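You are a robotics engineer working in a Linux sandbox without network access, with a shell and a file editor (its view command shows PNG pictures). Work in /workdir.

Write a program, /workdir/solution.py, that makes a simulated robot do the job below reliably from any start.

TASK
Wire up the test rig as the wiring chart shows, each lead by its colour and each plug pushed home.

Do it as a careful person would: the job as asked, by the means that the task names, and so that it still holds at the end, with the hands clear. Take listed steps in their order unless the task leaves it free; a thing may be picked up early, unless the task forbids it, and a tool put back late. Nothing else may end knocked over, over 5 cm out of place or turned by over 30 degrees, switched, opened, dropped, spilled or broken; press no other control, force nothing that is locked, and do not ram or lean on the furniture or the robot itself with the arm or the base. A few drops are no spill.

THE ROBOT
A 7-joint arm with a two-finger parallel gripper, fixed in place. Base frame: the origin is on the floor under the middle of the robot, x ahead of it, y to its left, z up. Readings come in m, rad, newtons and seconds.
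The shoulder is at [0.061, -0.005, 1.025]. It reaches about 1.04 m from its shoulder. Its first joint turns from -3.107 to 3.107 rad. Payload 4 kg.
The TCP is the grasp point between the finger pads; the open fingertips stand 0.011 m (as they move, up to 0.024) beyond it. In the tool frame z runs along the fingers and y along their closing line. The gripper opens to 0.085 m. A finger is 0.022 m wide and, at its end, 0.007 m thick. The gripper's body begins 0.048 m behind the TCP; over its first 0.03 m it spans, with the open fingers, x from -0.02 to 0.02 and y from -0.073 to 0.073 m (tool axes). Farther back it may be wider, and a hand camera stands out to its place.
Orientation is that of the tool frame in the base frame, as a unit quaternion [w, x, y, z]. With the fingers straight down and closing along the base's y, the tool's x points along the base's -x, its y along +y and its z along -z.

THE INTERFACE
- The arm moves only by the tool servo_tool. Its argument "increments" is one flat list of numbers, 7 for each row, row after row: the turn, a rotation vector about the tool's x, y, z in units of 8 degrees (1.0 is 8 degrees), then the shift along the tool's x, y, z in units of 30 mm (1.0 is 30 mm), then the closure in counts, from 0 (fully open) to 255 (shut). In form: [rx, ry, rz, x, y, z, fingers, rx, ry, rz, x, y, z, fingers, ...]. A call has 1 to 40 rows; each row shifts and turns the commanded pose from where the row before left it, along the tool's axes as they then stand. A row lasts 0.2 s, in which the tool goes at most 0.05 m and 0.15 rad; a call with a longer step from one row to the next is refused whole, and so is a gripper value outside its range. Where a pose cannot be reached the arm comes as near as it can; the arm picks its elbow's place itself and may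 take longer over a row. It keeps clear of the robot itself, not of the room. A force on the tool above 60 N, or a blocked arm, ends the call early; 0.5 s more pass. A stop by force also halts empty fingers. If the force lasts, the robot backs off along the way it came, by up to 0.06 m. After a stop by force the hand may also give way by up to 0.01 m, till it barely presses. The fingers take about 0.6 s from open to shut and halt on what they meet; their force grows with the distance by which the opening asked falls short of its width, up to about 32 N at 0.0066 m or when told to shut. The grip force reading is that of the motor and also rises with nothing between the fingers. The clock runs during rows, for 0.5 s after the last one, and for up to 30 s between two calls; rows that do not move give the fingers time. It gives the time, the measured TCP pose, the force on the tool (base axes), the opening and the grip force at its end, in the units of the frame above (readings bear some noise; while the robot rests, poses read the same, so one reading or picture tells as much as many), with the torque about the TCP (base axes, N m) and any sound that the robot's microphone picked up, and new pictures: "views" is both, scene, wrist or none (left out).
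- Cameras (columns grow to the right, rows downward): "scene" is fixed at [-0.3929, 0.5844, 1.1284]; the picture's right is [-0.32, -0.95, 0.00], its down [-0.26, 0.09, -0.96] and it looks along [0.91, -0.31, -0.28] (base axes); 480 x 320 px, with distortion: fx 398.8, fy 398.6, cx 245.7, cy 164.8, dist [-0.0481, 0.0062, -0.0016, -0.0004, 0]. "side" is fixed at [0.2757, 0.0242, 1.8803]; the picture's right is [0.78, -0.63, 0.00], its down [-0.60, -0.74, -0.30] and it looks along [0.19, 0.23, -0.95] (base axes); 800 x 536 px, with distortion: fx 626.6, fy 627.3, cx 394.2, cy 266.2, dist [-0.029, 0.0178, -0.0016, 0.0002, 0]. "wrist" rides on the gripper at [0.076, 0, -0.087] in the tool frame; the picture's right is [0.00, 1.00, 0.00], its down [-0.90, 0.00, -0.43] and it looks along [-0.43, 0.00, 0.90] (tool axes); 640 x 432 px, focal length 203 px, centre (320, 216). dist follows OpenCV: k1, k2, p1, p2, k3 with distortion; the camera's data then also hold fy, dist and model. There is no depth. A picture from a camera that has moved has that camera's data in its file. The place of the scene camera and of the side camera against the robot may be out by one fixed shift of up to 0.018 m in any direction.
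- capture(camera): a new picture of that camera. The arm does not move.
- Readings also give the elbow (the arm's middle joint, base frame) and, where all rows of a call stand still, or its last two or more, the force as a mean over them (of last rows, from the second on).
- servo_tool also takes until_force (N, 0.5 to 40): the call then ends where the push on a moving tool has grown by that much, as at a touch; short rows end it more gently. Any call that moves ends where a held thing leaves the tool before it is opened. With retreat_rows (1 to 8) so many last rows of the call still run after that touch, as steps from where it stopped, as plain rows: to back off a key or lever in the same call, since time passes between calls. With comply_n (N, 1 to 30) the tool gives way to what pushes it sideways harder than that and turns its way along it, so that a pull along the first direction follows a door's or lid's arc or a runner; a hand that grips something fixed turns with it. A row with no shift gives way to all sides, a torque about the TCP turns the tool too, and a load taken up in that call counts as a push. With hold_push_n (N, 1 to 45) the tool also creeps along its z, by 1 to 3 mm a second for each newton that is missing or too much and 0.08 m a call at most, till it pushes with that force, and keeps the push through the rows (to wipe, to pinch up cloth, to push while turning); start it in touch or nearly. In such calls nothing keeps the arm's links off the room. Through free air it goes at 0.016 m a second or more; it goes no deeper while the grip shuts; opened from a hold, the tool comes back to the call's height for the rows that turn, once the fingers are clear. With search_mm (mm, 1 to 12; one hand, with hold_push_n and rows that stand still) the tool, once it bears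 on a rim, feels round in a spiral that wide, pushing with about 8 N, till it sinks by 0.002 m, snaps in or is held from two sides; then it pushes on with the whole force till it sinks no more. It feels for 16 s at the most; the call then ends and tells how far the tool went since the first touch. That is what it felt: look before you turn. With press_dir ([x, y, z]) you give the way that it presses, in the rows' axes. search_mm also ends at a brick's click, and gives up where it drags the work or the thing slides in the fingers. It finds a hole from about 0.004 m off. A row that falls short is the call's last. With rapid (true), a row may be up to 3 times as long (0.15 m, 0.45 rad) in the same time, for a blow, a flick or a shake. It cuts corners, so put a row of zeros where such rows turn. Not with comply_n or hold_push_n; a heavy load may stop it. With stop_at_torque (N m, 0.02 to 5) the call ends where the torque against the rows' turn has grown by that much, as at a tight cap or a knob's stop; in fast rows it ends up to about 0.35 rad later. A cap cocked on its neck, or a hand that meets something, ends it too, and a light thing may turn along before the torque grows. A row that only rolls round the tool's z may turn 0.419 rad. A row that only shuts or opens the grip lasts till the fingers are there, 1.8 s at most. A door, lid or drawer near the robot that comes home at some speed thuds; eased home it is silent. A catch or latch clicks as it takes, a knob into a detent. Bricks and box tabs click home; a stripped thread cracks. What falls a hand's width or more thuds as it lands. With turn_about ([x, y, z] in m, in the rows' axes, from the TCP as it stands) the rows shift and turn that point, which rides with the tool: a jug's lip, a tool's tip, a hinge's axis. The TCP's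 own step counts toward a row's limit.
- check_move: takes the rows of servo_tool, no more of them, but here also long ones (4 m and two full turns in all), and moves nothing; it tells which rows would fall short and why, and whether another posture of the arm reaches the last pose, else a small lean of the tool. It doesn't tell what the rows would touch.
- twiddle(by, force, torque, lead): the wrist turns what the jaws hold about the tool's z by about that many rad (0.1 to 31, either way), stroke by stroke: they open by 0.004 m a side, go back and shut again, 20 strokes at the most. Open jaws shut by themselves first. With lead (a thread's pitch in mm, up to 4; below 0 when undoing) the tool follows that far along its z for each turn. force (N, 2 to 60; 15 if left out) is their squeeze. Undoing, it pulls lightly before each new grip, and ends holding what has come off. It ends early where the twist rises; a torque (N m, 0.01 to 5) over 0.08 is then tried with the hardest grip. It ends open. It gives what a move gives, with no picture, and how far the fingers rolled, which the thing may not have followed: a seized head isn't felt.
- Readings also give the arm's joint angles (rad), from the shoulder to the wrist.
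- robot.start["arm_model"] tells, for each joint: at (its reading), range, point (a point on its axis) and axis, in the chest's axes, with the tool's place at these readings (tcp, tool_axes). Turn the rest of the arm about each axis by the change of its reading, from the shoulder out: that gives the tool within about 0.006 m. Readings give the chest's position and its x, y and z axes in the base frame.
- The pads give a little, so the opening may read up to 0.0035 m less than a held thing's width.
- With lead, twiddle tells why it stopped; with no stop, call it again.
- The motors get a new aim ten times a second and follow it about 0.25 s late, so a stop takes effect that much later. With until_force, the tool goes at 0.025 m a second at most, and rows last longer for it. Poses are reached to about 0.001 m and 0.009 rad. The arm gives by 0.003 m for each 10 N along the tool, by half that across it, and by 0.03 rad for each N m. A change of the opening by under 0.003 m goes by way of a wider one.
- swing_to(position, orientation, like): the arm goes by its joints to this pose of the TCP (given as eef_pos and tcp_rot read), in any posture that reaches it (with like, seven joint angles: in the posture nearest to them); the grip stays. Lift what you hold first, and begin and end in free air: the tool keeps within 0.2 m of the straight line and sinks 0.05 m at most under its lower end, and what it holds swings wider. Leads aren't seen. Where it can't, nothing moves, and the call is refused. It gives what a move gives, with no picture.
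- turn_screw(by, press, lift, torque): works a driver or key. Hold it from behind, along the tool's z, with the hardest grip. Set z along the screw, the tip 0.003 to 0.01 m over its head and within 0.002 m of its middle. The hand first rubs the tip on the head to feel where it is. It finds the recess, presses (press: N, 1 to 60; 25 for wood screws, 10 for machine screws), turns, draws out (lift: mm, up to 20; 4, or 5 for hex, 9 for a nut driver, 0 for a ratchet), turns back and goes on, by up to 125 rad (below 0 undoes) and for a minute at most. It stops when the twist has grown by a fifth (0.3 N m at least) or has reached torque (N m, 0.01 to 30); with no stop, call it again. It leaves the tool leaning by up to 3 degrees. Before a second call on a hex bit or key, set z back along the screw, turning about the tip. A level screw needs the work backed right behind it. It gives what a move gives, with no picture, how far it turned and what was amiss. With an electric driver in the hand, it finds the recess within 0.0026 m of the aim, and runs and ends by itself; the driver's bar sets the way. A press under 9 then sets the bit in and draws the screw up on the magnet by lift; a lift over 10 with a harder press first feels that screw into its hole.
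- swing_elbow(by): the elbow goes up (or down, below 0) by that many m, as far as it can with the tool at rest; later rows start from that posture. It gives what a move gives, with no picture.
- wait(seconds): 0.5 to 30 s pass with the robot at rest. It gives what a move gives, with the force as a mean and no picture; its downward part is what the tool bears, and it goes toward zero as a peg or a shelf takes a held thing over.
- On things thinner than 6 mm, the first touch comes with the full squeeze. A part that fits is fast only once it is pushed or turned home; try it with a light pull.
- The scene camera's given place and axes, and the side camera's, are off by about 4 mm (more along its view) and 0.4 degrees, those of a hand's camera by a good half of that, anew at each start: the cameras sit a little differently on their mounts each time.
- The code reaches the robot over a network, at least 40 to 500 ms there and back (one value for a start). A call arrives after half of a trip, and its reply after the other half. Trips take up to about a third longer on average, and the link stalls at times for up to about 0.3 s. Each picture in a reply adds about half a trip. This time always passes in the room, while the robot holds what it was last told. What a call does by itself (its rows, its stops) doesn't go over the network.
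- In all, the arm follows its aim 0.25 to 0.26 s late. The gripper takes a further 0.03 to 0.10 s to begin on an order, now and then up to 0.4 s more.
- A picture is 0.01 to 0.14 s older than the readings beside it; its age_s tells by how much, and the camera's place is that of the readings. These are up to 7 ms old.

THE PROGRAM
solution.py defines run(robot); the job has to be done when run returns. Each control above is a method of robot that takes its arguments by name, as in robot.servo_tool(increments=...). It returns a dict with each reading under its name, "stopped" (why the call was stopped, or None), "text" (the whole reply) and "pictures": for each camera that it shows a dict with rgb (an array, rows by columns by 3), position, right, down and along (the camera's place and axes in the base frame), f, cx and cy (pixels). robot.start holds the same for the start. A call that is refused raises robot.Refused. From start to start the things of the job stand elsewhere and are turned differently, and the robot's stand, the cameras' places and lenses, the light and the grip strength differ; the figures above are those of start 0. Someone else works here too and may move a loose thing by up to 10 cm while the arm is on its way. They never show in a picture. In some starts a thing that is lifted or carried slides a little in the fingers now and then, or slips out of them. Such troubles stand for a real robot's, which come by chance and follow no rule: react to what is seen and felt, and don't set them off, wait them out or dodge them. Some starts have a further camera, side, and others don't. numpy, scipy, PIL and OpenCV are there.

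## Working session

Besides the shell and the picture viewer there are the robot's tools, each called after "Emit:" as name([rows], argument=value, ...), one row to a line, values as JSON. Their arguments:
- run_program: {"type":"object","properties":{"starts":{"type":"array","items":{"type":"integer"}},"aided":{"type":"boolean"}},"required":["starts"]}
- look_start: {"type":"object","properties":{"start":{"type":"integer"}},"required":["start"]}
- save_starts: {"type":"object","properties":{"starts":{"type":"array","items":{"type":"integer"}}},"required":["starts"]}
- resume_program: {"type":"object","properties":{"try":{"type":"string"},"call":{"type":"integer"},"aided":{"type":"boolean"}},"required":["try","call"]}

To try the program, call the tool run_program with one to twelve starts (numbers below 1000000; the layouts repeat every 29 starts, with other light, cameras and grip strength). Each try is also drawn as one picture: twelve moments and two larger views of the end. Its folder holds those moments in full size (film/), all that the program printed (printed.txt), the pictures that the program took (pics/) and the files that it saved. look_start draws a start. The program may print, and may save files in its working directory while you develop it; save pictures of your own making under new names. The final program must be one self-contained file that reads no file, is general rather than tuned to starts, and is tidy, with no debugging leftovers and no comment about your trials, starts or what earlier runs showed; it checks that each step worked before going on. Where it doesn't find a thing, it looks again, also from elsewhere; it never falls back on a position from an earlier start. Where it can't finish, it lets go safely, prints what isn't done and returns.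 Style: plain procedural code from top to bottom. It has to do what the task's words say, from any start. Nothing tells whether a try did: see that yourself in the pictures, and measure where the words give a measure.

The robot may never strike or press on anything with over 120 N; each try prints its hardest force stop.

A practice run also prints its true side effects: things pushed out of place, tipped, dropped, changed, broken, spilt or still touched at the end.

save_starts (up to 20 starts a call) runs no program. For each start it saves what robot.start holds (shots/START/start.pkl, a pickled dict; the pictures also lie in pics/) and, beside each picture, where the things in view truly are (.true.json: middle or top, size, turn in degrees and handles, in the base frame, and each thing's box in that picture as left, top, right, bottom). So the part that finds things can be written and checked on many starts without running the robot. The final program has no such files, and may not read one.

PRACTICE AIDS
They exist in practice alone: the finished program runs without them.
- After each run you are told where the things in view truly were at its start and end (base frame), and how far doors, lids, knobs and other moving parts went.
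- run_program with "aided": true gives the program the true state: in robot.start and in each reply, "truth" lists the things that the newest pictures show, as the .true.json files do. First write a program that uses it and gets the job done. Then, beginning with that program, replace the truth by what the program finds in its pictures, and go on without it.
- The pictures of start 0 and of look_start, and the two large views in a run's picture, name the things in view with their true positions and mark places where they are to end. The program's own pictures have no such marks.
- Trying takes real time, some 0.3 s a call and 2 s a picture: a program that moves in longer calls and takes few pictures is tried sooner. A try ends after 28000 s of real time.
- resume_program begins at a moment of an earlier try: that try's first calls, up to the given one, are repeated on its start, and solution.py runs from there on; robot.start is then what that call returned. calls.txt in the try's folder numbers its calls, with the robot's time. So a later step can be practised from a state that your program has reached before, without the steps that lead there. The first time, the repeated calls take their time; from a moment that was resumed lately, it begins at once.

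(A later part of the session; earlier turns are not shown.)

```bash
cd /workdir; sed -n 1,420p dev/main.py
```

```text
"""Wire up the test rig as its chart shows.

The hand camera finds the rig and its twelve sockets, and from the same pictures the error of
its own mount. Each plug is then found, gripped by its sides, checked in the hand, pushed home
and tried with a light pull. Places are in the rig's frame, in metres: x along the row of
devices, y into the sockets, z up from the bench. A yaw of 0 points at the rig, +90 degrees left.
"""
import contextlib
import functools
import itertools

import cv2
import numpy as np
from scipy.optimize import least_squares
from scipy.spatial.transform import Rotation

DEG = np.pi / 180
RIGHT, AHEAD, UP = np.eye(3)

# The sockets from left to right: name and distance from the middle of the row.
SOCKETS = [("BATTERY OUT", -0.3362), ("STOP IN", -0.2542), ("STOP OUT", -0.2122),
           ("CAMERA USB", -0.1312), ("CONTROLLER POWER", -0.0492), ("CONTROLLER USB", -0.0072),
           ("CONTROLLER NET", 0.0348), ("CONTROLLER BUS", 0.0768), ("LASER NET", 0.1508),
           ("SHOULDER IN", 0.2238), ("SHOULDER OUT", 0.2658), ("ELBOW IN", 0.3418)]
# The wiring chart: each lead's left and right socket.
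CHART = {"red": (0, 1), "orange": (2, 4), "black": (3, 5),
         "yellow": (6, 8), "blue": (7, 9), "purple": (10, 11)}
LEAD_AT = {socket: colour for colour, pair in CHART.items() for socket in pair}
SOCKET_HEIGHT = 0.042
BENCH_HEIGHT = 0.74  # a first guess; the sockets give the true one
BENCH_EDGE = -0.318

# Width and height of a plug's body, length, width and height of its metal tip.
BARREL = (0.014, 0.014, 0.010, 0.0055, 0.0055)
USB = (0.018, 0.012, 0.009, 0.012, 0.0045)
NET = (0.016, 0.014, 0.013, 0.0117, 0.008)
PLUG = {"red": BARREL, "orange": BARREL, "black": USB, "yellow": NET, "blue": NET, "purple": NET}
HALF_BODY = 0.015
CORD_LENGTH, CORD_WIDTH, CORD_STEP = 0.27, 0.0044, 0.006
LEAD_LENGTH = 0.32  # between the middles of its plugs
LOOP_DEPTH = 0.165  # how far a lead that is plugged in hangs out over the bench
# Hue range in degrees and full saturation of the leads and devices, against the bench's grey.
PAINT = {"red": (-25, 15, 0.62), "orange": (16, 43, 0.64), "yellow": (44, 80, 0.64),
         "green": (110, 180, 0.45), "blue": (195, 245, 0.55), "purple": (255, 310, 0.42)}
# The devices: left and right end, height of the case, colour.
DEVICES = [(-0.371, -0.301, 0.086, "blue"), (-0.275, -0.191, 0.080, "yellow"),
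           (-0.165, -0.097, 0.104, None), (-0.070, 0.098, 0.095, None), (0.124, 0.178, 0.080, None),
           (0.203, 0.287, 0.085, "green"), (0.313, 0.371, 0.085, "green")]
BOARD = ((-0.395, -0.012, 0.0), (0.395, 0.095, 0.014))

# The patch of bench on which leads are looked for, and the grain of maps of it.
MAP_LOW, MAP_HIGH, MAP_STEP = np.array([-0.70, -0.42]), np.array([0.70, 0.12]), 0.001
# The places on which a plug may be put down.
SPOTS = np.array(list(itertools.product(np.arange(-0.42, 0.43, 0.02), np.arange(-0.28, -0.10, 0.015))))
UPPER_ARM, FOREARM, WRIST = 0.42, 0.314, 0.3095  # the last from the wrist's centre to the TCP
CARRY_HEIGHT, HOVER = 0.068, 0.03
CLOSE = 0.008  # nearer to the rig than this, the hand feels its way
PUSH, PULL, SNAG = 20, 2.5, 5  # newtons
TIP_OVER = 55 * DEG  # as far as the hand can roll with a plug just above the bench
SHUT = 255
ROUNDS, SHOVES = 60, 5  # at most, in all and for one lead

state = {}


class Trouble(Exception):
    """A step did not work; the caller lets go and tries anew."""


# ---------------------------------------------------------------- geometry

def wrap(angle):
    return (angle + np.pi) % (2 * np.pi) - np.pi


def length_of(vectors):
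    return np.linalg.norm(vectors, axis=-1)


def turn_z(angle):
    c, s = np.cos(angle), np.sin(angle)
    return np.array([[c, -s, 0], [s, c, 0], [0, 0, 1]])


def yaw_of(direction):
    return np.arctan2(-direction[0], direction[1])


def plug_axes(yaw, pitch=0.0, roll=0.0):
    """Columns: along the plug toward its tip, to its left, to its top."""
    return Rotation.from_euler("ZYX", [yaw + np.pi / 2, -pitch, roll]).as_matrix()


def lean(tilt):
    """Tool axes in a plug's axes: the camera on the tip's side, the hand leaning back by tilt."""
    c, s = np.cos(tilt), np.sin(tilt)
    return np.array([[c, 0, s], [0, -1, 0], [s, 0, -c]])


def corners(low, high):
    return np.array(list(itertools.product(*zip(low, high))))


def socket_place(socket):
    return np.array([state["socket_x"][socket], 0.0, SOCKET_HEIGHT])


def seated_plug(socket):
    return {"place": socket_place(socket) - AHEAD * HALF_BODY, "axes": plug_axes(0.0)}


def anchors(colour):
    """The sockets in which a lead already sits."""
    return [socket for socket in CHART[colour] if socket in state["seated"]]


def loop_depth(colour, points):
    """How deep points lie in the patch of bench that a lead's loop takes up; below zero outside it."""
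    left, right = state["socket_x"][list(CHART[colour])]
    x = (points[..., 0] - (left + right) / 2) / ((right - left) / 2 + 0.025)
    return 1 - (x ** 4 + (points[..., 1] / LOOP_DEPTH) ** 4) ** 0.25


def depth_in_loops(points):
    """The greatest depth of any of these points in the loop of any finished lead."""
    return max((loop_depth(colour, points).max(initial=-1) for colour in CHART if len(anchors(colour)) == 2), default=-1)


def finger_reach(opening):
    """The angle of the finger links, and how far the fingertips stand beyond the TCP."""
    angles = np.linspace(0.82, 0, 30)
    halves = 0.0425 + 0.037 * (np.cos(angles) - 1) - 0.044 * np.sin(angles)
    angle = np.interp(opening / 2, halves, angles)
    return angle, 0.0103 + 0.037 * np.sin(angle) + 0.044 * (np.cos(angle) - 1)


def hand_parts(opening):
    """The hand as blocks of eight corners in the tool frame; the first two are the fingertips."""
    angle, tip = finger_reach(opening)
    half = opening / 2
    knee_y = 0.0306 + 0.0315 * np.cos(angle) + 0.0038 * np.sin(angle)
    knee_z = -0.0835 + 0.0315 * np.sin(angle) - 0.0038 * np.cos(angle)
    # Half width, then the span in y and the z of the near and of the far end.
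    links = [(0.011, (half, half + 0.0075, tip), (half, half + 0.013, tip - 0.038)),
             (0.0135, (half, half + 0.030, tip - 0.040), (half, half + 0.032, tip - 0.056)),
             (0.0135, (half + 0.018, half + 0.033, tip - 0.048), (knee_y - 0.014, knee_y + 0.007, knee_z)),
             (0.0195, (half, half + 0.015, tip - 0.039), (0.005, 0.024, -0.080))]
    parts = [np.array([(x, side * y, end[2]) for x in (-width, width) for end in ends for y in end[:2]])
             for width, *ends in links for side in (-1, 1)]
    return parts + [corners((-0.020, -0.036, -0.095), (0.020, 0.036, -0.050)),
                    corners((-0.036, -0.036, -0.300), (0.036, 0.036, -0.090)),
                    corners((-0.057, -0.020, -0.115), (-0.030, 0.020, -0.075)),
                    corners((0.062, -0.022, -0.115), (0.100, 0.022, -0.078)),
                    corners((0.030, -0.047, -0.165), (0.090, 0.047, -0.135))]


@functools.cache
def hand_points(opening):
    """Points all over the hand, in the tool frame."""
    shares = np.array([[1, 0], [0.67, 0.33], [0.33, 0.67], [0, 1]])
    weights = np.einsum("ai,bj,ck->abcijk", shares, shares, shares).reshape(-1, 8)
    return np.vstack([weights @ part for part in hand_parts(opening)])


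def rig_blocks():
    """The board, the devices with what stands on them and the seated plugs, as low and high corners."""
    blocks = [BOARD, ((-0.372, 0.025, 0.0), (0.372, 0.09, 0.118))]
    blocks += [((left, 0.0, 0.0), (right, 0.08, height)) for left, right, height, _ in DEVICES]
    for socket in state["seated"]:
        x = state["socket_x"][socket]
        blocks.append(((x - 0.009, -0.045, SOCKET_HEIGHT - 0.008), (x + 0.009, 0.0, SOCKET_HEIGHT + 0.008)))
    return np.array(blocks)


def clearance(pose, opening):
    """How far the hand keeps from the rig at a pose, counted up to 3 cm."""
    blocks, points = rig_blocks(), pose[0] + hand_points(round(opening, 3)) @ pose[1].T
    points = points[(points[:, 1] > -0.075) & (points[:, 2] < 0.15)][:, None]
    return np.maximum(blocks[:, 0] - points, points - blocks[:, 1]).max(-1).min(initial=0.03)


def within_reach(place, axes, yaw):
    """Whether the arm, elbow up, takes this pose with room to spare in its joints."""
    wrist = place - WRIST * axes[:, 2] - state["shoulder"]
    span = np.linalg.norm(wrist)
    if not 0.26 < span < 0.715 or np.hypot(*wrist[:2]) < 0.12:
        return False
    along = (span ** 2 + UPPER_ARM ** 2 - FOREARM ** 2) / (2 * span)
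    raised = UP - wrist * wrist[2] / span ** 2
    elbow = wrist * along / span + raised / np.linalg.norm(raised) * np.sqrt(UPPER_ARM ** 2 - along ** 2)
    bend = np.arccos(np.clip((wrist - elbow) @ axes[:, 2] / FOREARM, -1, 1))
    return bend < 1.9 and abs(yaw - yaw_of(wrist)) < 160 * DEG


def fits(pose, opening, margin):
    """Whether the arm reaches a pose with the hand this far clear of the rig and the forearm off the bench."""
    place, axes, _ = pose
    return place[2] - WRIST * axes[2, 2] > 0.14 and within_reach(*pose) and clearance(pose, opening) > margin


# ---------------------------------------------------------------- cameras

def set_rig(pose):
    """Take a new pose of the rig in the base frame: x, y, height of the bench, yaw."""
    state["rig"] = np.array(pose, float)
    state["shoulder"] = turn_z(-pose[3]) @ (state["base_shoulder"] - pose[:3])


def view_of(picture, rig=None, mount=None):
    """A picture with its camera's place and axes (right, down, along) in the rig's frame."""
    rig = state["rig"] if rig is None else rig
    axes = np.stack([picture["right"], picture["down"], picture["along"]], 1)
    place = np.asarray(picture["position"], float)
    if "tool" in picture:
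        mount = state["mount"] if mount is None else mount
        place = place + axes @ mount[:3]
        axes = axes @ Rotation.from_rotvec(mount[3:]).as_matrix()
    to_rig = turn_z(-rig[3])
    return {**picture, "place": to_rig @ (place - rig[:3]), "axes": to_rig @ axes}


def project(view, points):
    """Pixels of points; those behind the camera land outside the picture."""
    local = (np.asarray(points) - view["place"]) @ view["axes"]
    depth = np.maximum(local[..., 2], 1e-3)
    x, y = local[..., 0] / depth, local[..., 1] / depth
    if view.get("dist") is not None:
        square = np.minimum(x * x + y * y, 1.5)
        gain = 1 + view["dist"][0] * square + view["dist"][1] * square ** 2
        x, y = x * gain, y * gain
    return np.stack([view["cx"] + view["f"] * x, view["cy"] + view.get("fy", view["f"]) * y], -1)


def sample(image, pixels, how=cv2.INTER_LINEAR):
    """The image's values at a two-dimensional array of pixels; zero outside it."""
    pixels = np.clip(pixels, -9, 9999).astype(np.float32)
    return cv2.remap(image, pixels[..., 0], pixels[..., 1], how)


def plane(origin, across, down, size, step):
    columns, rows = np.meshgrid(np.arange(size[0]) * step, np.arange(size[1]) * step)
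    return origin + columns[..., None] * across + rows[..., None] * down


def disc(radius):
    return cv2.getStructuringElement(cv2.MORPH_ELLIPSE, (2 * radius + 1,) * 2)


def silhouette(view, solids, grow=0):
    """The mask of the pixels that these convex solids cover."""
    mask = np.zeros(view["rgb"].shape[:2], np.uint8)
    for solid in solids:
        pixels = np.clip(project(view, solid), -20000, 20000).astype(np.float32)
        cv2.fillConvexPoly(mask, np.round(cv2.convexHull(pixels) * 4).astype(np.int32), 1, shift=2)
    return cv2.dilate(mask, disc(grow)) > 0


def hand_mask(view, grow=4):
    place, axes = tool_pose(view["tool"])
    return silhouette(view, [place + part @ axes.T for part in hand_parts(view["tool"]["opening"])[:9]], grow)


def rig_mask(view):
    """The pixels that show the rig or what stands behind it."""
    solids = [corners(*block) for block in rig_blocks()[:2 + len(DEVICES)]]
    solids += [solid for socket in state["seated"] for solid in plug_solids(LEAD_AT[socket], seated_plug(socket))[:1]]
    return silhouette(view, solids + [corners((-0.7, 0.13, 0.0), (0.7, 0.3, 0.01))], 1)


def saturation(colours):
    top = colours.max(-1)
    return (top - colours.min(-1)) / (top + 0.05)


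def paint_share(colours, name):
    """For each pixel, the share from 0 to 1 that has this paint; grey is (1, 1, 1)."""
    low, high, full = PAINT[name]
    red, green, blue = np.moveaxis(colours, -1, 0)
    hue = np.arctan2(np.sqrt(3) * (green - blue), 2 * red - green - blue) / DEG
    off = np.abs((hue - (low + high) / 2 + 180) % 360 - 180) - (high - low) / 2
    return (np.clip(0.5 - off / 3, 0, 1) * np.clip((saturation(colours) / full - 0.15) / 0.7, 0, 1)).astype(np.float32)


def lead_shares(rgb, colours):
    """The shares of the leads' paints. Pixels washed out by glare take the paint of those around them."""
    shares = {name: paint_share(colours, name) for name in CHART if name in PAINT}
    tint = np.minimum(saturation(rgb), saturation(colours))
    washed = (rgb.max(-1) >= 250) & (tint < 0.55)
    trusted = [np.where(washed, share * 0.02, share) for share in shares.values()]
    around = np.array([cv2.GaussianBlur(share, (0, 0), 1.5) + cv2.GaussianBlur(share, (0, 0), 5) for share in trusted])
    strength, nearest = np.clip((tint - 0.06) / 0.1, 0, 1) * (around.max(0) > 0.02), around.argmax(0)
    for index, name in enumerate(shares):
        tinted = np.where(washed, strength * (nearest == index), shares[name]).astype(np.float32)
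        enclosed = cv2.morphologyEx(tinted, cv2.MORPH_CLOSE, np.ones((27, 27)))
        shares[name] = np.where(washed & (nearest == index), enclosed, tinted)
    return shares


def read_bench(picture):
    """A view with the share of each lead's colour in its pixels, and the mask of what it hides."""
    view = view_of(picture)
    rgb = view["rgb"].astype(np.float32)
    view["hand"] = hand_mask(view)
    view["hidden"] = view["hand"] | rig_mask(view)
    bench = silhouette(view, [corners((-0.5, -0.27, 0.0), (0.5, -0.03, 0.0))]) & ~view["hidden"]
    if bench.sum() > 3000:
        state["grey"] = np.median(rgb[bench], 0)
    colours = rgb / state["grey"]
    view["share"] = lead_shares(rgb, colours)
    painted = np.max(list(view["share"].values()), 0)
    value = colours.mean(-1)
    filled = np.where(view["hidden"] | (painted > 0.3) | (value < 0.55), 1.0, value)
    small = np.clip(filled[::3, ::3] * 100, 0, 255).astype(np.uint8)
    light = cv2.resize(cv2.medianBlur(small, 27), value.shape[::-1]).astype(np.float32) / 100
    view["value"], view["peak"] = value / light, colours.max(-1) / light
    view["share"]["black"] = np.clip((0.84 - view["value"]) / 0.16, 0, 1) * np.clip(1 - 2 * painted, 0, 1)
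    return view


# ---------------------------------------------------------------- moving the arm

def base_pose(reply):
    w, x, y, z = reply["tcp_rot"]
    return np.array(reply["eef_pos"]), Rotation.from_quat([x, y, z, w]).as_matrix()


def tool_pose(reply=None):
    place, axes = base_pose(reply or state["reply"])
    to_rig = turn_z(-state["rig"][3])
    return to_rig @ (place - state["rig"][:3]), to_rig @ axes


def tool_force():
    return turn_z(-state["rig"][3]) @ np.array(state["reply"].get("mean force", state["reply"]["wrist_force"]))


def grip_for(opening):
    return float(np.clip(round(SHUT * (1 - opening / 0.085)), 0, SHUT))


def present_pose():
    """A pose is the tool's place, its axes and the yaw of its camera's side, which is not wrapped."""
    place, axes = tool_pose()
    return place, axes, state["yaw"] + wrap(yaw_of(np.cross(UP, axes[:, 1])) - state["yaw"])


def poses_along(goals, stride, twist):
    """Poses in short steps from the present one through the goals."""
    poses = [present_pose()]
    for goal, goal_axes, goal_yaw in goals:
        place, axes, yaw = poses[-1]
        swing = goal_yaw - yaw
        rest = Rotation.from_matrix(axes.T @ turn_z(-swing) @ goal_axes).as_rotvec()
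        count = int(np.ceil(max(np.linalg.norm(goal - place) / stride,
                                (abs(swing) + np.linalg.norm(rest)) / twist, 1e-6)))
        poses += [(place + (goal - place) * share,
                   turn_z(swing * share) @ axes @ Rotation.from_rotvec(rest * share).as_matrix(),
                   yaw + swing * share) for share in np.arange(1, count + 1) / count]
    return poses


def hand_span():
    """The opening that the fingers have or are about to take, whichever is wider."""
    return max(state["reply"]["opening"], 0.085 * (1 - state["grip"] / SHUT))


def route(goal):
    """Goals that lead to this one: straight if reach and rig allow, else turning first, last or higher up."""
    start = present_pose()
    room = min(CLOSE, clearance(start, hand_span()), clearance(goal, hand_span())) - 0.002
    ways = [[goal], [(goal[0], *start[1:]), goal], [(start[0], *goal[1:]), goal]]
    ways += [[shifted(pose, UP * rise) for pose in [start] + way] + [goal] for rise in (0.05, 0.11) for way in ways]
    return min(ways, key=lambda way: sum((not within_reach(*pose)) + 2 * (clearance(pose, hand_span()) < room)
                                         for pose in poses_along(way, 0.02, 0.15)))


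def servo(rows, **options):
    increments = [float(number) for row in rows for number in (*row, state["grip"])]
    state["reply"] = state["robot"].servo_tool(increments=increments, **options)
    return state["reply"]


def still(count):
    return [[0.0] * 6] * count


def move(*goals, stride=0.04, twist=0.14, rest=0, views=None, until_force=None):
    """Go through the goals; raises Trouble where the arm is stopped unasked."""
    poses = poses_along(goals, stride, twist)
    rows = [[*Rotation.from_matrix(axes.T @ next_axes).as_rotvec() / (8 * DEG), *axes.T @ (next_place - place) / 0.03]
            for (place, axes, _), (next_place, next_axes, _) in zip(poses, poses[1:])] + still(rest)
    for first in range(0, len(rows), 40):
        options = {"until_force": until_force, "views": views if first + 40 >= len(rows) else None}
        reply = servo(rows[first:first + 40], **{name: value for name, value in options.items() if value})
        if reply["stopped"]:
            break
    place, axes = tool_pose()
    state["yaw"] = min(poses, key=lambda pose: np.linalg.norm(pose[0] - place) + np.abs(pose[1] - axes).max())[2]
    if reply["stopped"] and not until_force:
        raise Trouble(reply["stopped"])
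    return reply


def approach(*goals, **options):
    """Go through the goals; where that leads close by the rig, slowly enough to stop at a touch."""
    close = any(clearance(pose, hand_span()) < CLOSE for pose in poses_along(goals, 0.01, 0.1))
    note("approach close") if close else None
    if move(*goals, until_force=8 if close else None, **options)["stopped"]:
        raise Trouble("the hand touched the rig")


def settle(pose, within=0.0007):
    """Correct the arm's place until it stands at the pose."""
    for _ in range(3):
        place, axes = tool_pose()
        if np.linalg.norm(place - pose[0]) < within and np.abs(axes - pose[1]).max() < 0.008:
            return
        move(pose, rest=1)
    if np.linalg.norm(tool_pose()[0] - pose[0]) > 0.004:
        raise Trouble("the arm does not reach its place")
```

```bash
cd /workdir; sed -n 420,830p dev/main.py
```

```text
        raise Trouble("the arm does not reach its place")


def shifted(pose, shift):
    return pose[0] + shift, pose[1], pose[2]


def set_grip(grip, rest=2, **options):
    state["grip"] = grip
    return servo(still(rest), **options)


def newest_picture():
    """The hand camera's picture, placed by the tool's readings so that an offset in them cancels."""
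    reply = state["reply"]
    place, axes = base_pose(reply)
    tool = {name: reply[name] for name in ("eef_pos", "tcp_rot", "opening")}
    return {**reply["pictures"]["wrist"], "position": place + axes @ state["camera"], "tool": tool}


def look_from(*poses, rest=2):
    approach(*poses, rest=rest, views="wrist")
    return newest_picture()


def camera_pose(place, yaw, tilt):
    """The pose of the tool that puts the hand camera at this place."""
    axes = plug_axes(yaw) @ lean(tilt)
    return np.array(place) - axes @ state["camera"], axes, yaw


def swing_home():
    """Bring the arm over the bench, elbow up and all its joints in mid range."""
    place, axes, yaw = camera_pose((0.0, -0.12, 0.42), 0.0, 15 * DEG)
    swing(place, axes)
    return place, axes, yaw


def swing(place, axes):
    """Go by the joints to a pose that faces the rig, in the posture with the elbow straight up."""
    to_base = turn_z(state["rig"][3])
    position = to_base @ place + state["rig"][:3]
    x, y, z, w = Rotation.from_matrix(to_base @ axes).as_quat()
    bearing = float(np.arctan2(position[1], position[0] - state["base_shoulder"][0]))
    roll = float(wrap(state["rig"][3] + np.pi / 2 - bearing))
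    state["reply"] = state["robot"].swing_to(position=position.tolist(), orientation=[w, x, y, z],
                                             like=[bearing, 0.2, 0.0, 1.9, 0.0, 0.9, roll])
    state["yaw"] = 0.0


def straighten_arm(pose):
    """Where the elbow has drifted aside or the wrist has flipped, swing back into shape at or above this pose."""
    for rise in (0.0, 0.06, 0.12):
        angles = state["reply"]["joint angles"]
        if abs(angles[2]) > 0.5 or angles[5] < 0:
            with contextlib.suppress(state["robot"].Refused):
                swing(pose[0] + UP * rise, pose[1])


# ---------------------------------------------------------------- finding the rig

def device_shares(view):
    colours = view["rgb"].astype(np.float32)
    bright = colours[colours.min(-1) > 70]
    colours = colours / (np.median(bright, 0) if len(bright) else 128)
    return {name: (paint_share(colours, name) > 0.7).astype(np.float32) for name in ("blue", "yellow", "green")}


def guess_rig(pictures):
    """The rough pose of the rig: where the blue, the yellow and the two green cases stand in a row."""
    step, low = 0.005, np.array([-0.3, -1.0, BENCH_HEIGHT + 0.065])
    grid = plane(low, RIGHT, AHEAD, (300, 400), step)
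    views = [view_of(picture, np.zeros(4)) for picture in pictures]
    shares = [device_shares(view) for view in views]
    seen = {name: cv2.GaussianBlur(sum(sample(share[name], project(view, grid))
                                       for view, share in zip(views, shares)), (0, 0), 4) for name in shares[0]}
    best = (0.0, None)
    for yaw in np.arange(-190, 10, 1.5) * DEG:
        score = 0
        for left, right, _, name in DEVICES:
            if name:
                x, y, _ = turn_z(yaw) @ ((left + right) / 2, 0.025, 0) / step
                score = score + np.sqrt(cv2.warpAffine(seen[name], np.array([[1, 0, -x], [0, 1, -y]]), (300, 400)))
        if score.max() > best[0]:
            x, y, _ = grid.reshape(-1, 3)[score.argmax()]
            best = (score.max(), np.array([x, y, BENCH_HEIGHT, yaw]))
    return best


def match_cases(picture):
    """Slide and turn the rig till its coloured cases match their colours; gives how well they do."""
    shares = device_shares(view_of(picture))

    def overlap(rig):
        view, total = view_of(picture, rig), 0.0
        for name, share in shares.items():
            cases = [device[:3] for device in DEVICES if device[3] == name]
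            depth = 0.025 if name == "green" else 0.062
            tops = silhouette(view, [corners((left, 0, top), (right, depth, top)) for left, right, top in cases])
            solids = [corners((left, 0, 0.012), (right, 0.066, top)) for left, right, top in cases]
            around = silhouette(view, solids, 8) & ~silhouette(view, solids)
            total += (share[tops].sum() - share[around].sum()) / max(tops.sum(), 200)
        return total / len(shares)

    rig = state["rig"]
    best = overlap(rig)
    for step in (0.03, 0.015, 0.008, 0.004, 0.002):
        for _ in range(6):
            tries = [rig + np.array([x, y, 0, 2.5 * yaw]) * step
                     for x, y, yaw in itertools.product((-1, 0, 1), repeat=3)]
            scores = [overlap(pose) for pose in tries]
            if max(scores) <= best:
                break
            best, rig = max(scores), tries[int(np.argmax(scores))]
    set_rig(rig)
    return best


def find_socket(view, socket, reach):
    """The pixel of a socket's dark hole in its pale rim, within reach of where it is expected."""
    step, plug = 0.00025, PLUG[LEAD_AT[socket]]
    half = (np.array(plug[3:]) + 0.001) / 2
    x, z = np.meshgrid(*(np.arange(-count, count + 1) * step for count in ((half + 0.0035) / step).astype(int)))
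    outside = np.hypot(x, z) - half[0] if plug is BARREL else np.maximum(abs(x) - half[0], abs(z) - half[1])
    hole = 1 / (1 + np.exp(outside / 0.0003))
    rim = 1 / (1 + np.exp((outside - 0.001) / 0.0003)) - hole
    hole = (hole - hole.mean()) / np.linalg.norm(hole - hole.mean())
    rim = rim - rim.mean() - hole * (hole * rim).sum()
    rim /= np.linalg.norm(rim)

    margin = int(reach / step)
    size = np.array(hole.shape[::-1]) + 2 * margin
    origin = socket_place(socket) + (UP * (size[1] - 1) - RIGHT * (size[0] - 1)) * step / 2
    face = sample(view["rgb"], project(view, plane(origin, RIGHT, -UP, size, step)), cv2.INTER_CUBIC)
    face = face.astype(np.float32).mean(-1)
    face -= face.mean()

    def match(image, pattern):
        return cv2.matchTemplate(image, pattern.astype(np.float32), cv2.TM_CCORR)

    ones = np.ones_like(hole)
    spread = match(face * face, ones) - match(face, ones) ** 2 / ones.size + 4 * ones.size
    score = (np.minimum(match(face, hole), 0) ** 2 + np.maximum(match(face, rim), 0) ** 2) / spread
    row, column = np.unravel_index(score.argmax(), score.shape)
    if score.max() < 0.55 or min(row, column) == 0 or max(row, column) == 2 * margin:
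        return None
    down, right = [(before - after) / 2 / (before + after - 2 * peak) for before, peak, after
                   in (score[row - 1:row + 2, column], score[row, column - 1:column + 2])]
    return project(view, socket_place(socket) + (RIGHT * (column + right - margin) - UP * (row + down - margin)) * step)


def fit_rig(pictures, reach):
    """Fit the rig's pose, the sockets' places and the camera's mount; gives the sockets that agree."""
    sightings = []
    for index, picture in enumerate(pictures):
        view = view_of(picture)
        shown = (~hand_mask(view, 12)).astype(np.float32)
        shown[:15], shown[-15:], shown[:, :15], shown[:, -15:] = 0, 0, 0, 0
        for socket in range(len(SOCKETS)):
            pixels = project(view, socket_place(socket) + np.array([0 * UP, RIGHT, UP]) * 0.001)
            if sample(shown, pixels[None]).min() > 0.5 and np.linalg.svd(pixels[1:] - pixels[0])[1][1] > 0.4:
                pixel = find_socket(view, socket, reach)
                if pixel is not None:
                    sightings.append((index, socket, pixel))
    if len(sightings) < 15:
        return []
    nominal = np.array([x for _, x in SOCKETS])

    def misses(guess):
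        views = [view_of(picture, guess[:4], guess[4:10]) for picture in pictures]
        found = [project(views[index], (nominal[socket] + guess[10 + socket], 0, SOCKET_HEIGHT)) - pixel
                 for index, socket, pixel in sightings]
        return np.concatenate([*found, guess[4:7] * 100, guess[7:10] * 60, guess[10:] * 400])

    fit = least_squares(misses, np.r_[state["rig"], state["mount"], np.zeros(len(SOCKETS))],
                        loss="cauchy", f_scale=0.3 + reach * 100, x_scale=0.001)
    set_rig(fit.x[:4])
    state["mount"], state["socket_x"] = fit.x[4:10], nominal + fit.x[10:]
    errors = np.linalg.norm(fit.fun[:2 * len(sightings)].reshape(-1, 2), axis=1)
    return [socket for (_, socket, _), error in zip(sightings, errors) if error < 1.2]


def survey_rig():
    """Find the rig, first roughly from afar, then by its sockets from many sides."""
    robot = state["robot"]
    pictures = list(robot.start["pictures"].values())
    for bearing in (0.0, 0.7, -0.7, None):
        score, rig = guess_rig(pictures)
        if score > 2:
            set_rig(rig)
            home = swing_home()
            pictures.append(look_from(home))
            if match_cases(pictures[-1]) > 0.35:
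                break
        if bearing is None:
            raise Trouble("the rig was not found")
        set_rig((0.55 * np.cos(bearing), 0.55 * np.sin(bearing), BENCH_HEIGHT, bearing - np.pi / 2))
        pictures = [look_from(swing_home()), robot.capture(camera="scene")["pictures"]["scene"]]

    faces = []
    for back in (0.115, 0.135, 0.10):
        for x, yaw, tilt in ((-0.13, 75, 15), (-0.22, 45, 25), (-0.30, 0, 40), (-0.27, -55, 25), (-0.12, -85, 15),
                             (0.04, -85, 15), (0.20, -55, 30), (0.29, 0, 45), (0.27, 45, 25), (0.14, 80, 10)):
            for lean_by in (tilt, tilt - 12, tilt + 12, tilt - 24):
                pose = (np.array([x, -back, 0.085]), plug_axes(yaw * DEG) @ lean(lean_by * DEG), yaw * DEG)
                if within_reach(*pose):
                    faces.append(look_from(pose, rest=3))
                    break
        fit_rig(faces, 0.010)
        fit_rig(faces, 0.004)
        agreed = fit_rig(faces, 0.002)
        if len(agreed) >= 22 and len(set(agreed)) >= 11:
            return
    raise Trouble("the sockets were not found")


# ---------------------------------------------------------------- finding plugs

@functools.cache
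def map_grid(height):
    size = np.round((MAP_HIGH - MAP_LOW) / MAP_STEP).astype(int)
    return plane(np.r_[MAP_LOW, height], RIGHT, AHEAD, size, MAP_STEP).astype(np.float32)


def bench_map(views, layer, height):
    """Layers of the views as maps of the bench, each part taken from the nearest view that shows it."""
    grid = map_grid(height)
    layers, nearest = {}, np.full(grid.shape[:2], np.inf)
    for view in views:
        pixels = project(view, grid)
        distance = np.linalg.norm(grid - view["place"].astype(np.float32), axis=-1)
        better = (sample((~view["hidden"]).astype(np.float32), pixels) > 0.99) & (distance < nearest)
        nearest[better] = distance[better]
        for name, image in layer(view).items():
            layers[name] = np.where(better, sample(image.astype(np.float32), pixels), layers.get(name, np.float32(0)))
    return layers, np.isfinite(nearest)


def on_map(image, points):
    """The values of a map of the bench at an array of points."""
    pixels = (points[..., :2] - MAP_LOW) / MAP_STEP
    return sample(image, pixels.reshape(-1, pixels.shape[-2], 2)).reshape(points.shape[:-1])


def spot_plugs(share):
    """Likely plugs in a map of one colour, best first: a block with a cord at one end only."""
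    blurred = cv2.GaussianBlur(share, (0, 0), 4.5)
    peaks = np.argwhere((blurred > 0.6) & (blurred >= cv2.dilate(blurred, np.ones((21, 21)))) & (
        cv2.blur(share, (45, 45)) < 0.6))
    zones = [(1.0, [(x, y) for x in range(-12, 13, 4) for y in (-5, 0, 5)]),
             (0.5, [(x, 0) for x in range(-33, -17, 3)]),
             (-0.7, [(x, y) for x in range(-12, 13, 6) for y in (-16, 16)]),
             (-0.5, [(x, y) for x in (22, 26, 30, 34) for y in (-4, 0, 4)]),
             (-0.5, [(x, y) for x in (-23, -28) for y in (-9, 9)])]
    pattern = np.array([(x, y, 0) for _, zone in zones for x, y in zone]) / 1000
    weights = np.array([weight / len(zone) for weight, zone in zones for _ in zone])
    yaws = np.arange(-180, 180, 5) * DEG
    turned = np.array([pattern @ plug_axes(yaw).T for yaw in yaws])
    shifts = np.array(list(itertools.product(range(-8, 9, 2), range(-8, 9, 2), [0]))) / 1000
    soft, found = cv2.GaussianBlur(share, (0, 0), 1.2), []
    for row, column in peaks[np.argsort(-blurred[tuple(peaks.T)])][:40]:
        places = np.r_[MAP_LOW + np.array([column, row]) * MAP_STEP, 0.007] + shifts
        scores = on_map(soft, places[:, None, None] + turned) @ weights
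        place, yaw = np.unravel_index(scores.argmax(), scores.shape)
        found.append({"place": places[place], "axes": plug_axes(yaws[yaw]), "score": scores.max()})
    kept = []
    for plug in sorted(found, key=lambda plug: -plug["score"]):
        if plug["score"] > 0.7 and all(np.linalg.norm(plug["place"] - other["place"]) > 0.016 for other in kept):
            kept.append(plug)
    return kept


def outline_distance(view, solid, pixels):
    """How far pixels lie outside the outline of a convex solid; below zero inside it."""
    points = project(view, solid)
    hull = points[cv2.convexHull(points.astype(np.float32), returnPoints=False).ravel()]
    edges = np.roll(hull, -1, 0) - hull
    x, y = pixels[:, :1] - hull[:, 0], pixels[:, 1:] - hull[:, 1]
    along = np.clip((x * edges[:, 0] + y * edges[:, 1]) / ((edges ** 2).sum(1) + 1e-9), 0, 1)
    distance = np.hypot(x - along * edges[:, 0], y - along * edges[:, 1]).min(1)
    return np.where((edges[:, 0] * y - edges[:, 1] * x >= 0).all(1), -distance, distance)


def plug_solids(colour, plug, inset=0.0):
    """A plug's body (less an inset all round), boot and tip."""
    width, height, tip, tip_width, tip_height = PLUG[colour]
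    half = np.array([HALF_BODY, width / 2, height / 2]) - inset
    boot = np.array([(x, radius * np.cos(angle), radius * np.sin(angle)) for angle in np.arange(8) * np.pi / 4
                     for x, radius in ((-HALF_BODY, 0.0038), (-HALF_BODY - 0.010, 0.0026))])
    metal = corners((HALF_BODY, -tip_width / 2, -tip_height / 2), (HALF_BODY + tip, tip_width / 2, tip_height / 2))
    return [plug["place"] + solid @ plug["axes"].T for solid in (corners(-half, half), boot, metal)]


def black_share(values, inside):
    """Tell a black plug from its shadow by the levels inside and around its outline."""
    if min(inside.sum(), (~inside).sum()) < 20:
        return np.zeros_like(values)
    around = np.percentile(values[~inside], 40)
    plug = min(np.percentile(values[inside], 60), 0.8 * around)
    return np.clip(0.5 + 1.5 * ((plug + around) / 2 - values) / (around - plug + 1), 0, 1)


def fit_plug(views, colour, plug, slack, ignore="hidden"):
    """Fit a plug's outline to its colour in the views.

    slack is how far it may be off along and about its own axes (mm and degrees). The result's
    misfit is the share of its outline's area that disagrees with the pictures.
    """
    def moved(guess):
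        return {"place": plug["place"] + plug["axes"] @ guess[:3] / 1000,
                "axes": plug["axes"] @ Rotation.from_rotvec(guess[3:6] * DEG).as_matrix()}

    def drawn(view, pixels, guess, blur):
        body, boot, metal = plug_solids(colour, moved(guess), 0.0017)
        scale = view["f"] / max((plug["place"] - view["place"]) @ view["axes"][:, 2], 0.02)
        outside = np.minimum(outline_distance(view, body, pixels) - 0.0017 * scale,
                             outline_distance(view, boot, pixels))
        if (view["place"] - plug["place"]) @ plug["axes"][:, 0] > HALF_BODY:
            outside = np.maximum(outside, -outline_distance(view, metal, pixels))
        return 0.5 - 0.5 * np.tanh((outside - guess[6]) / blur)

    def misses(guess, patches, blur):
        return np.concatenate([2 * (drawn(view, pixels, guess, blur) - seen) for view, pixels, seen in patches]
                              + [guess / np.r_[slack, 0.15]])

    guess = np.zeros(7)
    for grow, blur in ((7, 1.6), (4, 0.9)):
        patches = []
        for view in views:
            others = np.max([share for name, share in view["share"].items() if name not in (colour, "black")], 0)
            mask = silhouette(view, plug_solids(colour, moved(guess))[:1], grow) & ~view[ignore] & (others < 0.4)
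            pixels = np.argwhere(mask)[:, ::-1].astype(float)
            seen = view["share"][colour][mask]
            if colour == "black" and len(pixels):
                seen = black_share(view["rgb"][mask].mean(-1), drawn(view, pixels, guess, 0.9) > 0.5)
            patches.append((view, pixels, seen))
        guess = least_squares(misses, guess, args=(patches, blur), loss="soft_l1", diff_step=None,
                              max_nfev=12, x_scale=np.r_[np.minimum(slack, 3), 0.2]).x
    models = np.concatenate([drawn(view, pixels, guess, 0.9) for view, pixels, _ in patches])
    seen = np.concatenate([seen for _, _, seen in patches])
    misfit = (np.abs(models - seen) > 0.6).sum() / models.sum() if models.sum() > 60 else 1.0
    return {**moved(guess), "misfit": misfit, "shift": guess[:6]}


def cord_ridge(share):
    return np.clip((cv2.GaussianBlur(share, (0, 0), 1.3) - cv2.GaussianBlur(share, (0, 0), 5)) / 0.25, 0, 1)


def trace_cord(ridge, start, yaw, length=CORD_LENGTH):
    """Follow a cord over a map; each row of the result is x, y, yaw and how well it shows there."""
    paths, turns = np.array([[[start[0], start[1], yaw, 1.0]]]), np.arange(-3, 4) * 8 * DEG
    for _ in range(int(length / CORD_STEP)):
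        yaws = (paths[:, -1, 2:3] + turns).ravel()
        paths = np.repeat(paths, len(turns), 0)
        places = paths[:, -1, :2] + CORD_STEP * np.c_[-np.sin(yaws), np.cos(yaws)]
        paths = np.concatenate([paths, np.c_[places, yaws, on_map(ridge, places)][:, None]], 1)
        paths = paths[np.argsort((np.diff(paths[..., 2]) ** 2).sum(1) - paths[..., 3].sum(1))]
        _, distinct = np.unique(np.round(paths[:, -1, :3] / (0.002, 0.002, 0.25)), axis=0, return_index=True)
        paths = paths[np.sort(distinct)[:70]]
    return paths[0]


def paleness(plug, cord, brightness):
    """How much too pale a supposed black plug and its cord are; shadows are paler than the real thing."""
    body = plug["place"] + plane(np.array([-0.024, -0.01, 0]), RIGHT, AHEAD, (20, 11), 0.002) @ plug["axes"].T
    return (4 * max(np.percentile(on_map(brightness, body), 15) - 0.5, 0)
            + 3 * max(np.median(on_map(cv2.erode(brightness, disc(1)), cord[:20])) - 0.52, 0))


def loose_plugs(colour, share, brightness):
    """The plugs of a lead that lie on the bench, each with the course of its cord."""
    ridge, layers, plugs = cord_ridge(share), [share], []
    if colour == "black":  # tried at several levels, for its shadow swells it and its gloss hollows it
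        layers = [share * np.clip((level - brightness) / 0.12, 0, 1) for level in (1.0, 0.7, 0.58)]
        layers = [np.maximum(layer, 0.8 * cv2.morphologyEx(layer, cv2.MORPH_CLOSE, disc(6))) for layer in layers]
    for plug in [plug for layer in layers for plug in spot_plugs(layer)[:8]]:
        along = plug["axes"][:, 0]
        cord = trace_cord(ridge, plug["place"] - along * 0.025, yaw_of(-along))
        beyond = trace_cord(ridge, plug["place"] + along * 0.022, yaw_of(along), 0.05)
        merit = plug["score"] + cord[:30, 3].mean() - 0.6 * max(beyond[1:, 3].mean() - 0.4, 0)
        merit -= 0.15 * sum(length_of(plug["place"] - place) < 0.012 for place in state["doubted"])
        if colour == "black":
            merit -= 0.15 + paleness(plug, cord, brightness) + 5 * max(abs(plug["place"][0]) - 0.53, 0)
        plugs.append({**plug, "colour": colour, "cord": cord, "merit": merit})
    ends = [seated_plug(socket) for socket in anchors(colour)]
    for plug in sorted(plugs, key=lambda plug: -plug["merit"]):
        spans = [length_of(plug["place"] - end["place"]) for end in ends]
        if plug["merit"] > 1.55 and all(0.02 < span < LEAD_LENGTH + 0.03 for span in spans):
            ends.append(plug)
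    return ends[len(anchors(colour)):2]


def too_broad(share):
    """The parts of a map that belong to things much broader than a plug."""
    filled = cv2.morphologyEx((share > 0.4).astype(np.uint8), cv2.MORPH_CLOSE, disc(6))
    return cv2.dilate(cv2.morphologyEx(filled, cv2.MORPH_OPEN, disc(20)), disc(10)) > 0


def cord_from_socket(socket, views, share):
    """What shows of a cord that leaves a seated plug, given from its loose end on."""
    boot = seated_plug(socket)["place"] - AHEAD * 0.025
    camera = min((view["place"] for view in views), key=lambda place: abs(place[0] - boot[0]))
    cord = trace_cord(cord_ridge(share), camera + (boot - camera) * camera[2] / (camera[2] - boot[2]), np.pi)
    return cord[:np.argmax(np.cumsum(cord[:, 3] - 0.5)) + 1][::-1] + (0, 0, np.pi, 0)


def course_of(plug):
    """Points from a plug's front along its cord."""
    body = plug["place"] + np.arange(0.011, -0.02, -CORD_STEP)[:, None] * plug["axes"][:, 0]
    return np.vstack([body[:, :2], plug["cord"][:, :2]])
```

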